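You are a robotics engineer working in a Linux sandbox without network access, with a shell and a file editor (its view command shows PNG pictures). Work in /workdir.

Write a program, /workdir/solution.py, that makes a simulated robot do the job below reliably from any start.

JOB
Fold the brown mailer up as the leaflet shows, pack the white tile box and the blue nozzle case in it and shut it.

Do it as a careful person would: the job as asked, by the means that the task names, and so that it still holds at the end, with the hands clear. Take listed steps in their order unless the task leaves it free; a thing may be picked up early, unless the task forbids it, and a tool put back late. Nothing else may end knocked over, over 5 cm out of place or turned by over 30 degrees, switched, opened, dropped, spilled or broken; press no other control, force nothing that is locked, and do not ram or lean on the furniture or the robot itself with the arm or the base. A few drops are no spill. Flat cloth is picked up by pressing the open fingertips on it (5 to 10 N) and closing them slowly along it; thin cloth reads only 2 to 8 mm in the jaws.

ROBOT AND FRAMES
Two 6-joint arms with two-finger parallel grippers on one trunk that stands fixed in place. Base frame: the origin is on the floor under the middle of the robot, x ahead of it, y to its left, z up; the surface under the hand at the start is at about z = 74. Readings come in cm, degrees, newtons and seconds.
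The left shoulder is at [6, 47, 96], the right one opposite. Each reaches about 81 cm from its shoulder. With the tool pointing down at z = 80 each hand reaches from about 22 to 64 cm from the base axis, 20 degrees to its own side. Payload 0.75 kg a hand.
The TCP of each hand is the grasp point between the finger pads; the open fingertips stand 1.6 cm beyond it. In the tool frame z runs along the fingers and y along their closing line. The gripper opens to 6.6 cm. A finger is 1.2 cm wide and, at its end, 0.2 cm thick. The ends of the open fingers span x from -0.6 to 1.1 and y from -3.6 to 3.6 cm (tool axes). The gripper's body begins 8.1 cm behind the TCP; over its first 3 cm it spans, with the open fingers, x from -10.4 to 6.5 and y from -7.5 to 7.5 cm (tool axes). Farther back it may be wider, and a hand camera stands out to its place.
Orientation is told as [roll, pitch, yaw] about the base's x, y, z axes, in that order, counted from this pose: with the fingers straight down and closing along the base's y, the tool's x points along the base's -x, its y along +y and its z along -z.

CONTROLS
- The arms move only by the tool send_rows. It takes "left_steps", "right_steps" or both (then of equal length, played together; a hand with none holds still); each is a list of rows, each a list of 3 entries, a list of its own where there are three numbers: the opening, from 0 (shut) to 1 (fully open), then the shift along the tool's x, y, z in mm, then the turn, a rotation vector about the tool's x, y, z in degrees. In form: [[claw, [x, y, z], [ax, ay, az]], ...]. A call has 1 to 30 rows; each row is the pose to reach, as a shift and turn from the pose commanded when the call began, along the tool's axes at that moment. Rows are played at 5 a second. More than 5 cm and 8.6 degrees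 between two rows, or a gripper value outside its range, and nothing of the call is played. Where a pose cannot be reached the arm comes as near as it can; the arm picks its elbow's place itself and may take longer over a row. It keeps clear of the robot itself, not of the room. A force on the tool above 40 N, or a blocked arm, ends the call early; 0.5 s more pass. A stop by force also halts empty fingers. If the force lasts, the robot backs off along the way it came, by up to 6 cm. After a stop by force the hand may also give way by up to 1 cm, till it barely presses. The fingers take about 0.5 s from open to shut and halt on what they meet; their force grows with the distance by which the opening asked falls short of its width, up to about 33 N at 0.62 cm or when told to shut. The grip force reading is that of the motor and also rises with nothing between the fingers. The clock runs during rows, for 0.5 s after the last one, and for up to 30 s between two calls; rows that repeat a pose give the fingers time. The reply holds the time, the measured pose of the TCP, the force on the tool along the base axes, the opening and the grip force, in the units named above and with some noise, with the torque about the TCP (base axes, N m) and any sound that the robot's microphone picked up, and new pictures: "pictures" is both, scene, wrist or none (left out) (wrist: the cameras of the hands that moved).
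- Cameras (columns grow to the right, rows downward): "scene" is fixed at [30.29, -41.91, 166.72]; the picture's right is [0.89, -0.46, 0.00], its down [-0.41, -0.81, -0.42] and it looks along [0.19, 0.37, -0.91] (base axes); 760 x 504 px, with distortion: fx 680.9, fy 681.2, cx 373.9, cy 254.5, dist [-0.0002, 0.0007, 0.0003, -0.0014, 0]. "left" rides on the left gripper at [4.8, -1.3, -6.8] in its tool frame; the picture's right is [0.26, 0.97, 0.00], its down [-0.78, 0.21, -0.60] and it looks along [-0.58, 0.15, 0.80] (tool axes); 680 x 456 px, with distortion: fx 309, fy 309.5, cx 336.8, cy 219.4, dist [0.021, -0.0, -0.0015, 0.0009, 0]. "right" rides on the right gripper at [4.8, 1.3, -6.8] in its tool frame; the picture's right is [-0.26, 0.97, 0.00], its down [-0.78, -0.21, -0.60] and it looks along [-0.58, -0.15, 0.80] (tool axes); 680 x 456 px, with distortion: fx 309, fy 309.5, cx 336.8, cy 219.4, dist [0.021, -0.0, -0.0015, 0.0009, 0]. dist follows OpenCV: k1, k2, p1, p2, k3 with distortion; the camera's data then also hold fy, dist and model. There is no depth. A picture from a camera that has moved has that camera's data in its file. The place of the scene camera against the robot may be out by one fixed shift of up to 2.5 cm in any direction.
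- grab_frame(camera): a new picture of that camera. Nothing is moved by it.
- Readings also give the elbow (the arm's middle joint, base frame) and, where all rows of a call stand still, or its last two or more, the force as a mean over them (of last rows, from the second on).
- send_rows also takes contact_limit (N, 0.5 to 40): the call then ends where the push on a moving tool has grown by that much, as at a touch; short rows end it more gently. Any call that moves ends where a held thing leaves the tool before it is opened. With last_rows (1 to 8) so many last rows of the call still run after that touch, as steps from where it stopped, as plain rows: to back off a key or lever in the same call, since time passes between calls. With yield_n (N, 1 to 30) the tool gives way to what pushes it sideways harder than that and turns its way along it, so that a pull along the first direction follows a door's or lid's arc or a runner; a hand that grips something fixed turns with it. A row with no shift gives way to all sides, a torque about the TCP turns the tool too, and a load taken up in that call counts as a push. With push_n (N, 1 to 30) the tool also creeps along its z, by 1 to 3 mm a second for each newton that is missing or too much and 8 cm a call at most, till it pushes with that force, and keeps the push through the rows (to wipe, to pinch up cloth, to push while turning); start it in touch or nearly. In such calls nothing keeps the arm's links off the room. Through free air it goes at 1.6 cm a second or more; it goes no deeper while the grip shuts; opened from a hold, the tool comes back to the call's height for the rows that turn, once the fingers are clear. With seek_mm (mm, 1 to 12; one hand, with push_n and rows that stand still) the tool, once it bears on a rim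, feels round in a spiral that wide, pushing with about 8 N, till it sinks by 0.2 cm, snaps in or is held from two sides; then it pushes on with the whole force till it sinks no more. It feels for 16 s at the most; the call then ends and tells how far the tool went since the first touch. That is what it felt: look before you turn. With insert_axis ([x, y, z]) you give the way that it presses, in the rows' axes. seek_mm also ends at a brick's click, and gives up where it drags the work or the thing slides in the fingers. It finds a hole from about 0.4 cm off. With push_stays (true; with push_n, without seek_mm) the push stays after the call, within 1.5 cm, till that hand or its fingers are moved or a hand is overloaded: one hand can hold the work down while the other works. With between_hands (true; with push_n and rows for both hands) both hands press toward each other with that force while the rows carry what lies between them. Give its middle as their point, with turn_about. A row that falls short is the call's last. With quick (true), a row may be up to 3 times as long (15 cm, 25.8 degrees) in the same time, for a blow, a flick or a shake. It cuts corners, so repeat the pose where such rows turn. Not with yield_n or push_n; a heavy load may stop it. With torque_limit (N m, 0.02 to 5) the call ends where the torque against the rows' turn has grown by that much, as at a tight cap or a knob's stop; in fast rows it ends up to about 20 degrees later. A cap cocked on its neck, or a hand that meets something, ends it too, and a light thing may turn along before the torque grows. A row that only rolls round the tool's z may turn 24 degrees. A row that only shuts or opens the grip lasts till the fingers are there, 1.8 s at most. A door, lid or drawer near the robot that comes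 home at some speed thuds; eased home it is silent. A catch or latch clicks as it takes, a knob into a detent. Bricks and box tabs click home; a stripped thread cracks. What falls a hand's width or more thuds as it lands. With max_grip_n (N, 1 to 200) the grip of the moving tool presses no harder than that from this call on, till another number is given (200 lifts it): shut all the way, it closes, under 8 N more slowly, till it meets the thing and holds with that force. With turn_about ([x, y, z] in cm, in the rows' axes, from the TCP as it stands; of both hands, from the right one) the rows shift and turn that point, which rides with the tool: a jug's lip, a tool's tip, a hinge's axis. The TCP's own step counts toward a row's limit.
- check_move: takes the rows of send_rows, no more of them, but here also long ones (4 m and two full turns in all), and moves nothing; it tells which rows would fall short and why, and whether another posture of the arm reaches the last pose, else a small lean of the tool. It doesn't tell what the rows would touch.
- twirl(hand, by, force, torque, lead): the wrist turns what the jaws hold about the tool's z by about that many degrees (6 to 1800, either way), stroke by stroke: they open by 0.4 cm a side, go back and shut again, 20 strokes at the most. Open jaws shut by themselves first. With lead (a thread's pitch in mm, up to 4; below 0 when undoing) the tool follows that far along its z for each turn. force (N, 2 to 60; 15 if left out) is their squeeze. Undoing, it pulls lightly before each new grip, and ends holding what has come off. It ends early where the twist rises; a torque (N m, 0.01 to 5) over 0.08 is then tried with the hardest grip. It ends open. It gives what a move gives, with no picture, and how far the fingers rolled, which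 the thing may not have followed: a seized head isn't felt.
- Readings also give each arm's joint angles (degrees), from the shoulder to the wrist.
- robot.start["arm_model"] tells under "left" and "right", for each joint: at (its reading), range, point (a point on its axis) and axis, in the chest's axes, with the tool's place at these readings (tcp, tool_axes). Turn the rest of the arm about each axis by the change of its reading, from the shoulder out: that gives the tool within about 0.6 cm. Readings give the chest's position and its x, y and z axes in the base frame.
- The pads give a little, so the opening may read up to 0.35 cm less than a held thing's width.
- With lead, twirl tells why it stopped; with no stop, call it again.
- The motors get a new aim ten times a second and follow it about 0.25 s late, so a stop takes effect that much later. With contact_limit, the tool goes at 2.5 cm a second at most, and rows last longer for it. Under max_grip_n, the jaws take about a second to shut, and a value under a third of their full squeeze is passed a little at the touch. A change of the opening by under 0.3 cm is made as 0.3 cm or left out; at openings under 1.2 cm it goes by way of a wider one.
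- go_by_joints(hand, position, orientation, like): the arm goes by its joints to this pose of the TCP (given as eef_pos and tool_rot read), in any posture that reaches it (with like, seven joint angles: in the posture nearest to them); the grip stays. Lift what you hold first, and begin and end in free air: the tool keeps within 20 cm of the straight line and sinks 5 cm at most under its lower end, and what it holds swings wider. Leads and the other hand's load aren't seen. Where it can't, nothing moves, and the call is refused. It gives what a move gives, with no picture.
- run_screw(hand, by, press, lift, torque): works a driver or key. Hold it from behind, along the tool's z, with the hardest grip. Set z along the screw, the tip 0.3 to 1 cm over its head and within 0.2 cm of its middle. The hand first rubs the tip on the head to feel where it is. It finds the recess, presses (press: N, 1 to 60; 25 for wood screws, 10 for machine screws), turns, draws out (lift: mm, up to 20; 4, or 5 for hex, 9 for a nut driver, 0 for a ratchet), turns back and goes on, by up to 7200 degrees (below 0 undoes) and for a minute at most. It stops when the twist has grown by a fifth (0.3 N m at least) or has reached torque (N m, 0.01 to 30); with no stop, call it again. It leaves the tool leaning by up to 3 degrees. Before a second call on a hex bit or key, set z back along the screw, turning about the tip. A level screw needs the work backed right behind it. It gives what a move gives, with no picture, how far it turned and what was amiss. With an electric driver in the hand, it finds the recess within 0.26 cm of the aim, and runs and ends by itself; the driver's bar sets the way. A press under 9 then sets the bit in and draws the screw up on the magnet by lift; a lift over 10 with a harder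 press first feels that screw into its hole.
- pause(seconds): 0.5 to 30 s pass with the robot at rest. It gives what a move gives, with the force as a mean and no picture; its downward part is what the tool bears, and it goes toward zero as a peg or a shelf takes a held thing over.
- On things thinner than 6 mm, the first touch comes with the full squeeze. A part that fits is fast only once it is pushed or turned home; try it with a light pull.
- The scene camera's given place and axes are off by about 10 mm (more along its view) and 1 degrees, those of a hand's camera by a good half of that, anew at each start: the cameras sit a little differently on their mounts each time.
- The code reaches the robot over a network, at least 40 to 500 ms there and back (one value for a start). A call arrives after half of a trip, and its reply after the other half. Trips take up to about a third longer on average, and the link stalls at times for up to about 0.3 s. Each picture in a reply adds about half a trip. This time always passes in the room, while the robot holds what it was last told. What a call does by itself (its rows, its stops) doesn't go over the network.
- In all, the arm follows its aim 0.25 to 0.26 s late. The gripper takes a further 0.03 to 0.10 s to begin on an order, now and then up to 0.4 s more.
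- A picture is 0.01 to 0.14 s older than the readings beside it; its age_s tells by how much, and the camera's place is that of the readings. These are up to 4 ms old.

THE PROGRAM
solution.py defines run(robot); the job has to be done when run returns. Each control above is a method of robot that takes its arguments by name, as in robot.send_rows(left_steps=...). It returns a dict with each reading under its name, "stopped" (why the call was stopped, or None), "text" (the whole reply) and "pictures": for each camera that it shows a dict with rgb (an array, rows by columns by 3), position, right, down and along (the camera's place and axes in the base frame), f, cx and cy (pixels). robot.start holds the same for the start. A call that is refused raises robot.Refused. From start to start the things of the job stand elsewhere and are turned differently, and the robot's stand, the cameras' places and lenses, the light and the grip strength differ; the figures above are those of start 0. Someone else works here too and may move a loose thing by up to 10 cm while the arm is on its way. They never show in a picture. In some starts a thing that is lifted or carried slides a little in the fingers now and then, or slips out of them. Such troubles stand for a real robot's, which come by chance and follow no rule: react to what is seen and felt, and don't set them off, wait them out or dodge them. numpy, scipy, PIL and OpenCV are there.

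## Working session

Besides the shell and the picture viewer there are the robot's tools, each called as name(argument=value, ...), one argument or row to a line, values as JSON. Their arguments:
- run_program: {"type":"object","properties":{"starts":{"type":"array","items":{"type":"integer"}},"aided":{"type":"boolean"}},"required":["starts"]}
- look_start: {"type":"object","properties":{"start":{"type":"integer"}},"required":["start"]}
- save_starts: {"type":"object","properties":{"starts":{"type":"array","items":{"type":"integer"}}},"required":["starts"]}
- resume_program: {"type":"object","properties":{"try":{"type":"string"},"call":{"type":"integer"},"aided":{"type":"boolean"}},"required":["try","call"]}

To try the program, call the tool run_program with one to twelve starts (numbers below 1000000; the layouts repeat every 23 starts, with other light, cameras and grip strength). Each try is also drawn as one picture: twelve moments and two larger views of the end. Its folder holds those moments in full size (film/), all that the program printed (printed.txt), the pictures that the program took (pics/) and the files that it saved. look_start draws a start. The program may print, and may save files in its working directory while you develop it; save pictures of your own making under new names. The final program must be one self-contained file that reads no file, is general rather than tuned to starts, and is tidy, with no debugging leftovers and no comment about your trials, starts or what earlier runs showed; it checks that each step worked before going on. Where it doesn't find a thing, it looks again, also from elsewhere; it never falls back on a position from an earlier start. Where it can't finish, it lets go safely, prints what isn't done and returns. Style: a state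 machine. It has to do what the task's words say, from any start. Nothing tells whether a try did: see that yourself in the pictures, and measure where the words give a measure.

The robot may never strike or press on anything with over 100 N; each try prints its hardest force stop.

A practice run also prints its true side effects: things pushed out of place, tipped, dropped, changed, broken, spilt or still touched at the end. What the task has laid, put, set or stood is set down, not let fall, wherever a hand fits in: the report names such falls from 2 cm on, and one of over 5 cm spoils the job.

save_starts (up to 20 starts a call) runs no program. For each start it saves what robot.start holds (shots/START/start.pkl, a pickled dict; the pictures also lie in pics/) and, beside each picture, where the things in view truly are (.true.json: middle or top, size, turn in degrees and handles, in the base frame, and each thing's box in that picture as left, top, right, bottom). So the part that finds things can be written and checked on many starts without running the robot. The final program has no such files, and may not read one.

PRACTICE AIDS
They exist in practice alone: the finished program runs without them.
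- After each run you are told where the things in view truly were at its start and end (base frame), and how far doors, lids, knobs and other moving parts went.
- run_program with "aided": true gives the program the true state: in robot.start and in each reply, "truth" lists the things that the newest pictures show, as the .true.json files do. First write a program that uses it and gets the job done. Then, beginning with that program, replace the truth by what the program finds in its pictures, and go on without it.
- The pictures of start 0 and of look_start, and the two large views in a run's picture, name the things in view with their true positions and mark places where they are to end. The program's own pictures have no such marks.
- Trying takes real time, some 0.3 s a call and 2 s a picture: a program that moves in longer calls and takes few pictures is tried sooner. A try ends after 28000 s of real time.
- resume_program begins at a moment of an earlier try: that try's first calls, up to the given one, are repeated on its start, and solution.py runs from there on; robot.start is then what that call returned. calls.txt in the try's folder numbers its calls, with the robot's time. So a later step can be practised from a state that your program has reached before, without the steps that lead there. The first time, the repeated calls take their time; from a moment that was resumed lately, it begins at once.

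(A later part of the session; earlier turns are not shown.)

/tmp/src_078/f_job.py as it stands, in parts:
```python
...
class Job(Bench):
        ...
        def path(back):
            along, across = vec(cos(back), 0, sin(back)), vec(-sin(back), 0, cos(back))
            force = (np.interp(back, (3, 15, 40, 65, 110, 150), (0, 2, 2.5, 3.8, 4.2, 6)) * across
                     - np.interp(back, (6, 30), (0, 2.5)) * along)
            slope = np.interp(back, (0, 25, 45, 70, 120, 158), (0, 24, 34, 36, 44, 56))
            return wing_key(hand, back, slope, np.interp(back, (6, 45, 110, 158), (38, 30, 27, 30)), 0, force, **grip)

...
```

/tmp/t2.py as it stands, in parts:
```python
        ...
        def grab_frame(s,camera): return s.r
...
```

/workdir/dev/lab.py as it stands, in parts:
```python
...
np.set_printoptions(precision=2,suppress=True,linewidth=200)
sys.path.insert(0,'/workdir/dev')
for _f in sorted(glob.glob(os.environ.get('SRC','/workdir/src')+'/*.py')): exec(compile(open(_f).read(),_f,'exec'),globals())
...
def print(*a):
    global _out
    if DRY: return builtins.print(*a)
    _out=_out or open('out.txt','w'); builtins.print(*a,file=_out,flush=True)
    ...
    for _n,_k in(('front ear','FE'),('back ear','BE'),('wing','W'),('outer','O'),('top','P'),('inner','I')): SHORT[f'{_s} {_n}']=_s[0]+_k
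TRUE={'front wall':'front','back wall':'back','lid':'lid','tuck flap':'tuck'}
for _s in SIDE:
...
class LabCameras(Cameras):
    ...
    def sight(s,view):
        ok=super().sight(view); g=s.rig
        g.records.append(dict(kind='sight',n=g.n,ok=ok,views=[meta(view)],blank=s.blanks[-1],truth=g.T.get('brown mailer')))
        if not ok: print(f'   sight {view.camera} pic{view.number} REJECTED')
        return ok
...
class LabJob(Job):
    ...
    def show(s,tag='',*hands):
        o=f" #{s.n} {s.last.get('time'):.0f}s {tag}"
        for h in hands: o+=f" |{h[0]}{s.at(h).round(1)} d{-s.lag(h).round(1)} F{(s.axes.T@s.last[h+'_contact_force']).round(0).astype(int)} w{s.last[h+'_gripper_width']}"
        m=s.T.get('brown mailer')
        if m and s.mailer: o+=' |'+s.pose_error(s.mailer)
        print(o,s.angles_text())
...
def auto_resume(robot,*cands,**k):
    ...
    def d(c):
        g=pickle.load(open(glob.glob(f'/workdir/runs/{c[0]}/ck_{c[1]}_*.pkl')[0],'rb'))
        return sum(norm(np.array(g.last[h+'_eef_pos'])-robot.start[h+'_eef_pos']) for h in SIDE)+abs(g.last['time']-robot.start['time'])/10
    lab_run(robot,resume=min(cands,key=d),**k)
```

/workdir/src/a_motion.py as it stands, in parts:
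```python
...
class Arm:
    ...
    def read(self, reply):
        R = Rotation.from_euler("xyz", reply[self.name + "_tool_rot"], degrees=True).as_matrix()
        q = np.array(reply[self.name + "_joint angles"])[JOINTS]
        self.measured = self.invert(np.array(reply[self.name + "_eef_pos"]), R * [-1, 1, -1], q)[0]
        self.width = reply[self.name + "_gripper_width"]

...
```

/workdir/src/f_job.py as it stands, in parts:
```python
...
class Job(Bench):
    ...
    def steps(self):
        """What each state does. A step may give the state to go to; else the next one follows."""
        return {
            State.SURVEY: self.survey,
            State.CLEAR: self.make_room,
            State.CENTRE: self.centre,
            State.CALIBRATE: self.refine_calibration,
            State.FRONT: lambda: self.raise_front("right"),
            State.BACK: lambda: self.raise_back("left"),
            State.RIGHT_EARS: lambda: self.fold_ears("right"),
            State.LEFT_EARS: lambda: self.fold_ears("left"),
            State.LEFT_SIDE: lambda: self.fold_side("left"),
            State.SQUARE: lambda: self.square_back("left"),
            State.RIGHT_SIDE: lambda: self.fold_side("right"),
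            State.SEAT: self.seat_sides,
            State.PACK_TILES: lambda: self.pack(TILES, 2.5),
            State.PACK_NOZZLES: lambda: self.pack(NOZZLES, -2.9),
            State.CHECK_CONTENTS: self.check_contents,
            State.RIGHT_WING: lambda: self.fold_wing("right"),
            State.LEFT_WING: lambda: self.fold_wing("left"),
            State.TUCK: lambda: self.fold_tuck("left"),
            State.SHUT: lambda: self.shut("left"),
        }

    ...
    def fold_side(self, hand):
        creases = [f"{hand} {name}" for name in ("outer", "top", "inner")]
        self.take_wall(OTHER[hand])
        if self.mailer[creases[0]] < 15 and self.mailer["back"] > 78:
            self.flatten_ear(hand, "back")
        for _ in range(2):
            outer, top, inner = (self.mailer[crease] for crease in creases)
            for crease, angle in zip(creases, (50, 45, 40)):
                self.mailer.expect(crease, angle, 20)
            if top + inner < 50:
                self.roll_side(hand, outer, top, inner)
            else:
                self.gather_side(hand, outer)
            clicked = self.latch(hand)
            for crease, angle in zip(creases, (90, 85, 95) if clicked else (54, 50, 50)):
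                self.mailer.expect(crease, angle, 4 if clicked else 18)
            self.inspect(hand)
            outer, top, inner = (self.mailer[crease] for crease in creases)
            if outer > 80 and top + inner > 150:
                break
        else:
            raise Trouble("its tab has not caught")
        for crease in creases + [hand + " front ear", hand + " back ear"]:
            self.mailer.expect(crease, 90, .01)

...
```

View /tmp/a.png

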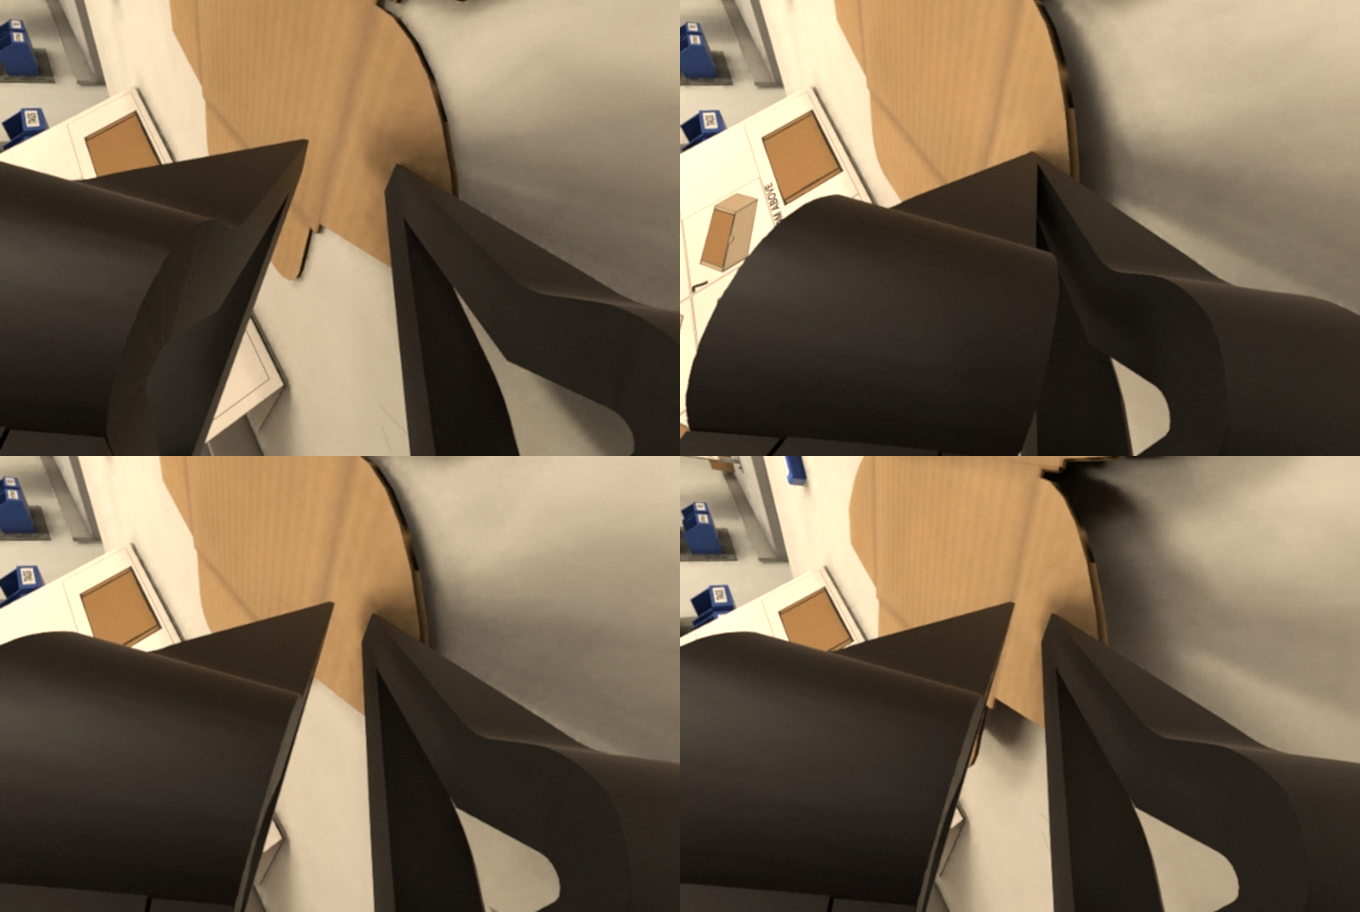

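```bash
cd /workdir && cat > solution.py <<'EOF'
import sys; sys.path.insert(0,'/workdir/dev')
from lab import *
def run(robot):
    def show(tag,r):
        T={}
        for c in('scene','left','right'):
            q=robot.grab_frame(camera=c); T.update({t['name'].replace('brown mailer ',''):t for t in q['truth']})
        print(tag,[(r[h+'_eef_pos'],r[h+'_tool_rot'],r[h+'_gripper_width'],r[h+'_grasp_force'],r[h+'_contact_force']) for h in SIDE])
        print('    ',[(n,T[n]['centre'],T[n].get('now',T[n].get('yaw')),T[n].get('tilt')) for n in('brown mailer','front wall','back wall','lid','left lid wing') if n in T])
    show('start',robot.start)
EOF
awk '$1>=140 && $1<=235 {printf "%s %s %s | ", $1,$2,substr($4,1,4)}' runs/078_start201/calls.txt; echo; ls runs/078_start201/pics | grep png | sed -n 55,90p | tr '\n' ' '
```

```text
140 236.8 send | 141 238.9 send | 142 240.2 send | 143 242.5 send | 144 246.4 send | 145 248.5 send | 146 250.6 send | 147 252.7 send | 148 255.2 send | 149 258.5 send | 150 260.8 send | 151 261.2 grab | 152 262.8 send | 153 264.4 send | 154 266.2 send | 155 267.8 send | 156 269.2 send | 157 271.9 send | 158 273.4 send | 159 275.9 send | 160 280.8 send | 161 281.2 grab | 162 281.8 grab | 163 282.4 grab | 164 288.4 send | 165 288.8 grab | 166 291.5 send | 167 293.2 send | 168 294.9 send | 169 297.4 send | 170 299.6 send | 171 301.7 send | 172 303.8 send | 173 306.3 send | 174 309.6 send | 175 311.9 send | 176 312.3 grab | 177 313.9 send | 178 315.7 send | 179 317.4 send | 180 318.9 send | 181 320.2 send | 182 322.3 send | 183 324.6 send | 184 326.1 send | 185 328.2 send | 186 329.7 send | 187 332.2 send | 188 336.9 send | 189 337.3 grab | 190 337.9 grab | 191 338.5 grab | 192 344.2 send | 193 344.6 grab | 194 347.0 send | 195 348.7 send | 196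 350.2 send | 197 352.7 send | 198 354.8 send | 199 356.9 send | 200 359.0 send | 201 361.5 send | 202 364.8 send | 203 367.1 send | 204 367.5 grab | 205 369.1 send | 206 370.8 send | 207 372.5 send | 208 374.0 send | 209 375.2 send | 210 377.1 send | 211 379.1 send | 212 380.8 send | 213 382.3 send | 214 384.0 send | 215 385.7 send | 216 387.4 send | 217 389.1 send | 218 390.8 send | 219 391.9 send | 220 395.0 send | 221 396.5 send | 222 398.6 send | 223 403.3 send | 224 403.7 grab | 225 404.3 grab | 226 404.9 grab | 227 410.6 send | 228 411.0 grab | 229 413.4 send | 230 415.4 send | 231 416.8 send | 232 419.1 send | 233 420.6 send | 234 425.0 send | 235 427.1 send | 
138_scene.png 149_scene.png 150_right.png 154_scene.png 155_right.png 176_scene.png 187_scene.png 188_left.png 189_right.png 191_scene.png 203_scene.png 217_scene.png 218_left.png 219_right.png 221_scene.png 233_scene.png 254_scene.png 255_left.png 256_right.png 258_scene.png 272_scene.png 273_right.png 275_scene.png 291_scene.png 292_left.png 295_scene.png 318_scene.png 319_left.png 340_scene.png 341_left.png 350_scene.png 382_scene.png 383_right.png 387_scene.png 388_left.png 389_right.png 
```

resume_program(
  try="078_start113",
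  call=151,
  aided=true,
)

```text
start 113: the program ran to its end; ended at 219 s after 3 calls; force stops 0; side effects: lab mailer front is still touched; picture: runs/082_start113/film.png
truly, at the start (base frame, cm): brown mailer middle [38.8, -25.5, 74.1], turned -75.0 degrees; white tile box middle [54.4, 12.9, 74.8], turned -83.0 degrees; brown mailer inside top [39.2, -25.4, 74.3], turned -75.0 degrees; blue nozzle case middle [50.3, -38.6, 74.9], turned -85.0 degrees; brown mailer left inner wall middle [34.2, -8.0, 74.1], turned to -0.0 degrees (shut 90.0, open 0.0); brown mailer left wall top middle [35.1, -11.2, 74.1], turned to -0.0 degrees (shut 90.0, open 0.0); brown mailer right front ear middle [34.1, -37.1, 74.1], turned to -0.0 degrees (shut 90.0, open 0.0); brown mailer front wall middle [31.4, -27.5, 74.1], turned to 0.0 degrees (shut 90.0, open 0.0); brown mailer left outer wall middle [35.9, -14.5, 74.1], turned to -0.0 degrees (shut 90.0, open 0.0); brown mailer right outer wall middle [41.7, -36.6, 74.1], turned to -0.0 degrees (shut 90.0, open 0.0); brown mailer left front ear middle [29.0, -17.8, 74.1], turned to -0.0 degrees (shut 90.0, open 0.0); brown mailer right wall top middle [42.6, -39.8, 74.1], turned to -0.0 degrees (shut 90.0, open 0.0); brown mailer right inner wall middle [43.4, -43.0, 74.1], turned to -0.0 degrees (shut 90.0, open 0.0); brown mailer left back ear middle [43.6, -13.9, 74.1], turned to 0.0 degrees (shut 90.0, open 0.0); brown mailer right back ear middle [48.7, -33.3, 74.1], turned to 0.0 degrees (shut 90.0, open 0.0); brown mailer back wall middle [46.3, -23.6, 74.1], turned to -0.0 degrees (shut 90.0, open 0.0)
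truly, at the end (base frame, cm): brown mailer middle [36.0, -1.2, 74.4], turned -90.0 degrees; white tile box middle [53.4, 32.2, 74.8], turned -25.0 degrees; brown mailer inside top [36.4, -1.2, 74.6], turned -90.0 degrees; blue nozzle case middle [53.2, -40.0, 74.9], turned -156.0 degrees; brown mailer right front ear middle [31.3, -11.2, 77.4], turned to 0.0 degrees (shut 90.0, open 0.0); brown mailer front wall middle [31.3, -1.2, 77.6], turned to 85.9 degrees (shut 90.0, open 0.0); brown mailer left lid wing middle [51.2, 8.2, 74.3], turned to 0.0 degrees (shut 90.0, open 0.0); brown mailer right outer wall middle [36.0, -12.6, 74.4], turned to 0.6 degrees (shut 90.0, open 0.0); brown mailer left back ear middle [43.5, 8.8, 74.3], turned to 0.1 degrees (shut 90.0, open 0.0); brown mailer right wall top middle [36.0, -16.0, 74.4], turned to 0.3 degrees (shut 90.0, open 0.0); brown mailer right back ear middle [43.5, -11.2, 74.2], turned to 1.3 degrees (shut 90.0, open 0.0); brown mailer back wall middle [43.7, -1.2, 74.2], turned to 2.2 degrees (shut 90.0, open 0.0); brown mailer right inner wall middle [36.0, -19.3, 74.4], turned to 0.2 degrees (shut 90.0, open 0.0); brown mailer lid middle [51.3, -1.2, 74.2], turned to 0.3 degrees (shut 90.0, open 0.0); brown mailer left front ear middle [31.3, 8.8, 77.6], turned to 0.0 degrees (shut 90.0, open 0.0); brown mailer left wall top middle [36.0, 13.6, 74.5], turned to 0.2 degrees (shut 90.0, open 0.0)
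truly, parts that move: brown mailer left inner wall turns from 90 (shut) to 0 (open) degrees: -0 at the start, -0.3 to -0 on the way, 0 at the end; brown mailer left wall top turns from 90 (shut) to 0 (open) degrees: -0 at the start, -0.2 to 0.2 on the way, 0.2 at the end; brown mailer right front ear turns from 90 (shut) to 0 (open) degrees: -0 at the start, -0 to -0 on the way, 0 at the end; brown mailer front wall turns from 90 (shut) to 0 (open) degrees: 0 at the start, 0 to 88.8 on the way, 85.9 at the end; brown mailer left outer wall turns from 90 (shut) to 0 (open) degrees: -0 at the start, -0 to 0.2 on the way, 0.2 at the end; brown mailer right outer wall turns from 90 (shut) to 0 (open) degrees: -0 at the start, -0 to 0.6 on the way, 0.6 at the end; brown mailer left front ear turns from 90 (shut) to 0 (open) degrees: -0 at the start, -0 to -0 on the way, 0 at the end; brown mailer right wall top turns from 90 (shut) to 0 (open) degrees: -0 at the start, -0.2 to 0.4 on the way, 0.3 at the end
```

```bash
cd /workdir; cat runs/082_start113/out.txt; python3 - <<'EOF'
import cv2,glob,numpy as np
fs=sorted(f for f in glob.glob('/workdir/runs/082_start113/pics/*.png') if not f.split('/')[-1].startswith('000'))
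print(fs)
ims=[cv2.resize(cv2.convertScaleAbs(cv2.imread(f),alpha=1.5),(680,456)) for f in fs[:4]]
while len(ims)<4: ims.append(ims[0]*0)
cv2.imwrite('/tmp/a.png',np.vstack([np.hstack(ims[:2]),np.hstack(ims[2:])]))
EOF
```

```text
start [([52.25, 14.29, 77.38], [-49.6, 1.4, 2.6], 3.28, 0.0, [-8.7, 3.8, 5.3]), ([32.15, -6.88, 80.44], [-2.7, 31.7, -94.5], 0.24, 33.2, [8.5, 8.0, -5.8])]
     [('brown mailer', [36.0, -1.2, 74.4], -90.0, 2), ('front wall', [31.3, -1.2, 77.6], 85.9, None), ('back wall', [43.7, -1.2, 74.2], 2.2, None), ('lid', [51.3, -1.2, 74.2], 0.3, None), ('left lid wing', [51.2, 8.2, 74.3], 0.0, None)]
['/workdir/runs/082_start113/pics/182_scene.png', '/workdir/runs/082_start113/pics/183_left.png', '/workdir/runs/082_start113/pics/184_right.png']
```

View /tmp/a.png

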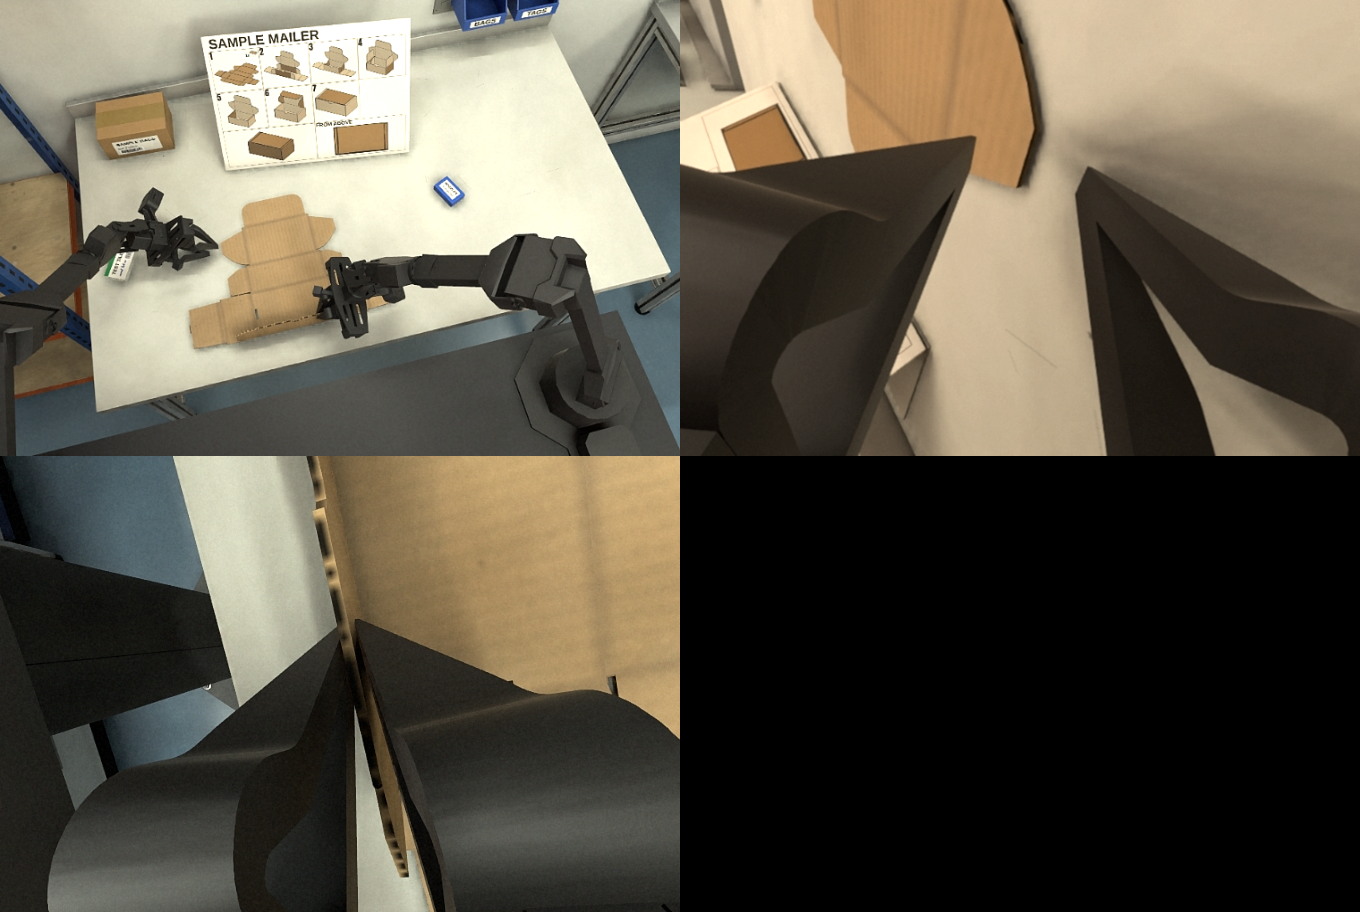

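```bash
cd /workdir && for f in runs/0[5-7]*/out.txt; do echo -n "$(echo $f | cut -d/ -f2): "; grep "slip_under" $f | awk 'NR%3==1' | sed -E 's/.*<(raise_back|roll_side):[0-9]+ \|([lr]).* w([0-9.]+) \|err\[[^]]*\] (-?[0-9]+) ?(tilt[0-9]+)?.* F=([0-9]+).*/\1-\2 w\3 \5 F\6;/' | sed 's/raise_back/B/;s/roll_side/S/' | tr '\n' ' '; echo; done | grep tilt | cut -c1-220
```

```text
050_start0: B-r w0.18 tilt7 F89;  #201 374s slip_under:356<fold_side:427 |r[-4.7 -5.4  4.4] d[ 0.  -0.1  0.1] F[ 7 11 -6] w0.18 |err[-0.2 -0.3] -2 tilt9 rO=8 rFE=78 rBE=60 lFE=83 F=88 B=52 L=-44? lBE=60 lW=17?  #276 506s
050_start11: B-r w0.23 tilt6 F88;  #207 404s slip_under:356<fold_side:427 |r[-4.5 -5.7  4.4] d[ 0.1 -0.2  0.1] F[ 8  9 -5] w0.2 |err[-0.5 -0.1] -1 tilt9 rO=8 rBE=58 lBE=61 rFE=77 lW=17? B=54 lFE=82 F=88 L=-44?  #275 538s
051_start11: B-r w0.2 tilt7 F88;  #211 399s slip_under:367<fold_side:445 |r[-4.7 -5.3  4.2] d[-0.   0.1 -0.1] F[ 7  9 -6] w0.2 |err[-0.4 -0. ] 1 tilt9 rO=8 rBE=64 lBE=61 rFE=92 lW=17? B=53 lFE=92 F=88 L=-44?  #268 511s s
051_start2: B-r w0.22 tilt7 F88;  #184 329s slip_under:367<fold_side:445 |r[-4.7 -5.3  4.3] d[0.1 0.1 0. ] F[ 6  9 -5] w0.2 |err[0.9 0.1] 2 tilt9 rO=8 lFE=91 rBE=59 rFE=92 lBE=62 F=88 B=48 L=-36? lW=17? 
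051_start3: B-r w0.22 tilt6 F88;  #226 382s slip_under:367<fold_side:445 |r[-4.6 -5.3  4.4] d[0.  0.1 0.1] F[ 6  9 -5] w0.18 |err[ 0.2 -0.1] 0 tilt8 lBE=58 lW=16? lFE=90 rBE=50 B=55 rO=8 L=-49? rFE=92 F=88  #283 483s sli
051_start4: B-r w0.22 tilt7 F88;  #182 309s slip_under:367<fold_side:445 |r[-4.7 -5.2  4.3] d[-0.1  0.1  0. ] F[ 7  9 -6] w0.18 |err[-0.1  0. ] 1 tilt9 lFE=90 F=88 rBE=56 rO=8 lBE=59 rFE=92 B=50 L=-41? lW=17?  #251 425s 
051_start5: B-r w0.19 tilt6 F89;  #309 492s slip_under:367<fold_side:445 |r[-4.8 -5.4  4.3] d[ 0.  -0.1 -0. ] F[ 7  9 -6] w0.18 |err[ 0.2 -0.2] -0 tilt9 rO=9 rFE=90 rBE=59 lFE=90 lBE=58 F=88 B=54 lW=17? L=-44?  #372 593s
051_start9: B-r w0.25 tilt6 F87;  #181 354s slip_under:367<fold_side:445 |r[-4.6 -5.2  4.5] d[-0.1  0.2  0.2] F[ 8  8 -6] w0.2 |err[-0.5  0.3] 1 tilt8 lFE=92 rBE=7 F=89 lBE=58 rFE=93 B=51 L=-38? lW=17? 
053_start2:  #188 337s slip_under:367<fold_side:445 |r[-4.7 -5.4  4.4] d[0.2 0.  0.1] F[ 6 10 -7] w0.2 |err[0.8 0.2] 2 tilt9 rO=8 lFE=96 rBE=59 rFE=92 lBE=62 F=88 B=48 L=-36? lW=17? 
056_start0: B-r w0.22 tilt6 F88;  #316 555s slip_under:370<fold_side:450 |r[-4.6 -5.1  4.4] d[0.2 0.1 0.1] F[ 8 11 -5] w0.18 |err[-0.6 -0.1] 1 tilt8 rO=8 rFE=92 rBE=60 lFE=92 F=88 B=72 L=-44? lBE=48? lW=17? 
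057_start0: B-r w0.22 tilt7 F88; 
057_start1: B-r w0.22 tilt6 F87; B-r w0.26 tilt5 F87; B-r w0.19 tilt20 F70; S-r w0.24 tilt9 F86; 
057_start10: B-r w0.25 tilt6 F87; S-r w0.2 tilt8 F88; 
057_start13: B-r w0.2 tilt7 F88; S-r w0.2 tilt8 F89; 
057_start14: B-r w0.24 tilt7 F88; S-r w0.2 tilt9 F88; 
057_start15: B-r w0.19 tilt7 F88; 
057_start2: B-r w0.22 tilt7 F88; 
057_start20: B-r w0.23 tilt7 F88; 
057_start21: B-r w0.23 tilt6 F88; S-r w0.21 tilt9 F88; 
057_start7: B-r w0.24 tilt7 F88; S-r w0.2 tilt8 F89; 
057_start8: B-r w0.22 tilt7 F88; S-r w0.19 tilt8 F88; 
057_start9: B-r w0.25 tilt7 F87; 
058_start0: B-r w0.22 tilt6 F88; S-r w0.18 tilt9 F88; S-l w0.18 tilt8 F89; 
058_start1: B-r w0.19 tilt7 F88; S-r w0.19 tilt8 F88; S-l w0.19 tilt8 F90; 
058_start12: B-r w0.24 tilt6 F87; S-r w0.19 tilt8 F88; S-l w0.24 tilt7 F89; 
058_start15: B-r w0.21 tilt6 F88; B-r w0.19 tilt6 F89; B-r w0.21 tilt5 F89; B-r w0.19 tilt6 F89; B-r w0.21 tilt5 F89; S-r w0.19 tilt8 F89; S-l w0.19 tilt8 F90; 
058_start16: B-r w0.18 tilt8 F88; S-r w0.18 tilt8 F87; S-l w0.22 tilt9 F89; 
058_start17: B-r w0.23 tilt6 F88; S-r w0.2 tilt8 F88; S-l w0.2 tilt7 F90; 
058_start18: B-r w0.22 tilt6 F88; S-r w0.18 tilt9 F88; S-l w0.23 tilt8 F89; 
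058_start2: B-r w0.22 tilt7 F88; S-r w0.2 tilt9 F88; S-l w0.2 tilt7 F89; 
058_start21: B-r w0.23 tilt6 F88; B-r w0.25 tilt5 F89; S-r w0.21 tilt9 F88; S-l w0.21 tilt8 F90; 
058_start6: B-r w0.23 tilt7 F88; S-r w0.19 tilt9 F88; S-l w0.19 tilt8 F90; 
058_start7: B-r w0.24 tilt7 F88; S-r w0.2 tilt9 F88; S-l w0.2 tilt9 F90; 
058_start9: B-r w0.24 tilt7 F87; S-r w0.2 tilt8 F88; S-l w0.2 tilt8 F90; 
061_start26: B-r w0.24 tilt6 F88; S-r w0.19 tilt9 F88; S-l w0.19 tilt7 F90; 
061_start27: B-r w0.19 tilt7 F88; B-r w0.19 tilt8 F89; S-r w0.19 tilt9 F88; S-l w0.19 tilt8 F90; 
061_start28: B-r w0.19 tilt7 F88; S-r w0.19 tilt9 F87; S-l w0.19 tilt7 F90; 
061_start31: B-r w0.23 tilt7 F88; B-r w0.2 tilt6 F89; S-r w0.2 tilt8 F88; S-l w0.2 tilt9 F89; 
061_start33: B-r w0.22 tilt6 F88; S-r w0.19 tilt9 F87; S-l w0.22 tilt8 F90; 
061_start34: B-r w0.19 tilt8 F89; S-r w0.18 tilt9 F89; S-l w0.18 tilt8 F90; 
061_start36: B-r w0.24 tilt6 F88; B-r w0.2 tilt7 F89; S-r w0.2 tilt8 F88; S-l w0.2 tilt8 F90; 
061_start37: B-r w0.21 tilt7 F88; S-r w0.21 tilt9 F88; S-l w0.18 tilt9 F90; 
061_start38: B-r w0.22 tilt7 F87; S-r w0.19 tilt8 F88; S-l w0.19 tilt8 F90; 
061_start42: B-r w0.21 tilt7 F88; B-r w0.23 tilt6 F89; S-r w0.18 tilt9 F88; S-l w0.18 tilt8 F90; 
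061_start44: B-r w0.19 tilt7 F88; S-r w0.18 tilt9 F89; S-l w0.18 tilt9 F90; 
061_start45: B-r w0.23 tilt7 F88; S-r w0.2 tilt8 F89; S-l w0.2 tilt8 F90; 
064_start31: B-r w0.23 tilt7 F88; 
065_start42: B-r w0.21 tilt7 F88; 
066_start27: B-r w0.19 tilt7 F88; 
070_start113: B-r w0.24 tilt6 F88; B-r w0.2 tilt7 F89; B-r w0.16 tilt8 F90; B-r w0.16 tilt7 F90; 
070_start119: B-r w0.21 tilt7 F88; S-r w0.18 tilt8 F88; S-l w0.18 tilt8 F90; 
079_start113: B-r w0.2 tilt7 F89; 
079_start201: B-r w0.22 tilt7 F88; 
```

```bash
cd /workdir; ls; wc -l src/*.py; cat solution.py | head -30; diff <(cat src/*.py) /tmp/final_078.py && echo same
```

```text
dev
pics
runs
shots
solution.py
src
start0
  330 src/a_motion.py
   58 src/b_mailer.py
  256 src/c_vision.py
  164 src/d_cameras.py
  325 src/e_bench.py
  772 src/f_job.py
 1905 total
import sys; sys.path.insert(0,'/workdir/dev')
from lab import *
def run(robot):
    def show(tag,r):
        T={}
        for c in('scene','left','right'):
            q=robot.grab_frame(camera=c); T.update({t['name'].replace('brown mailer ',''):t for t in q['truth']})
        print(tag,[(r[h+'_eef_pos'],r[h+'_tool_rot'],r[h+'_gripper_width'],r[h+'_grasp_force'],r[h+'_contact_force']) for h in SIDE])
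        print('    ',[(n,T[n]['centre'],T[n].get('now',T[n].get('yaw')),T[n].get('tilt')) for n in('brown mailer','front wall','back wall','lid','left lid wing') if n in T])
    show('start',robot.start)
same
```

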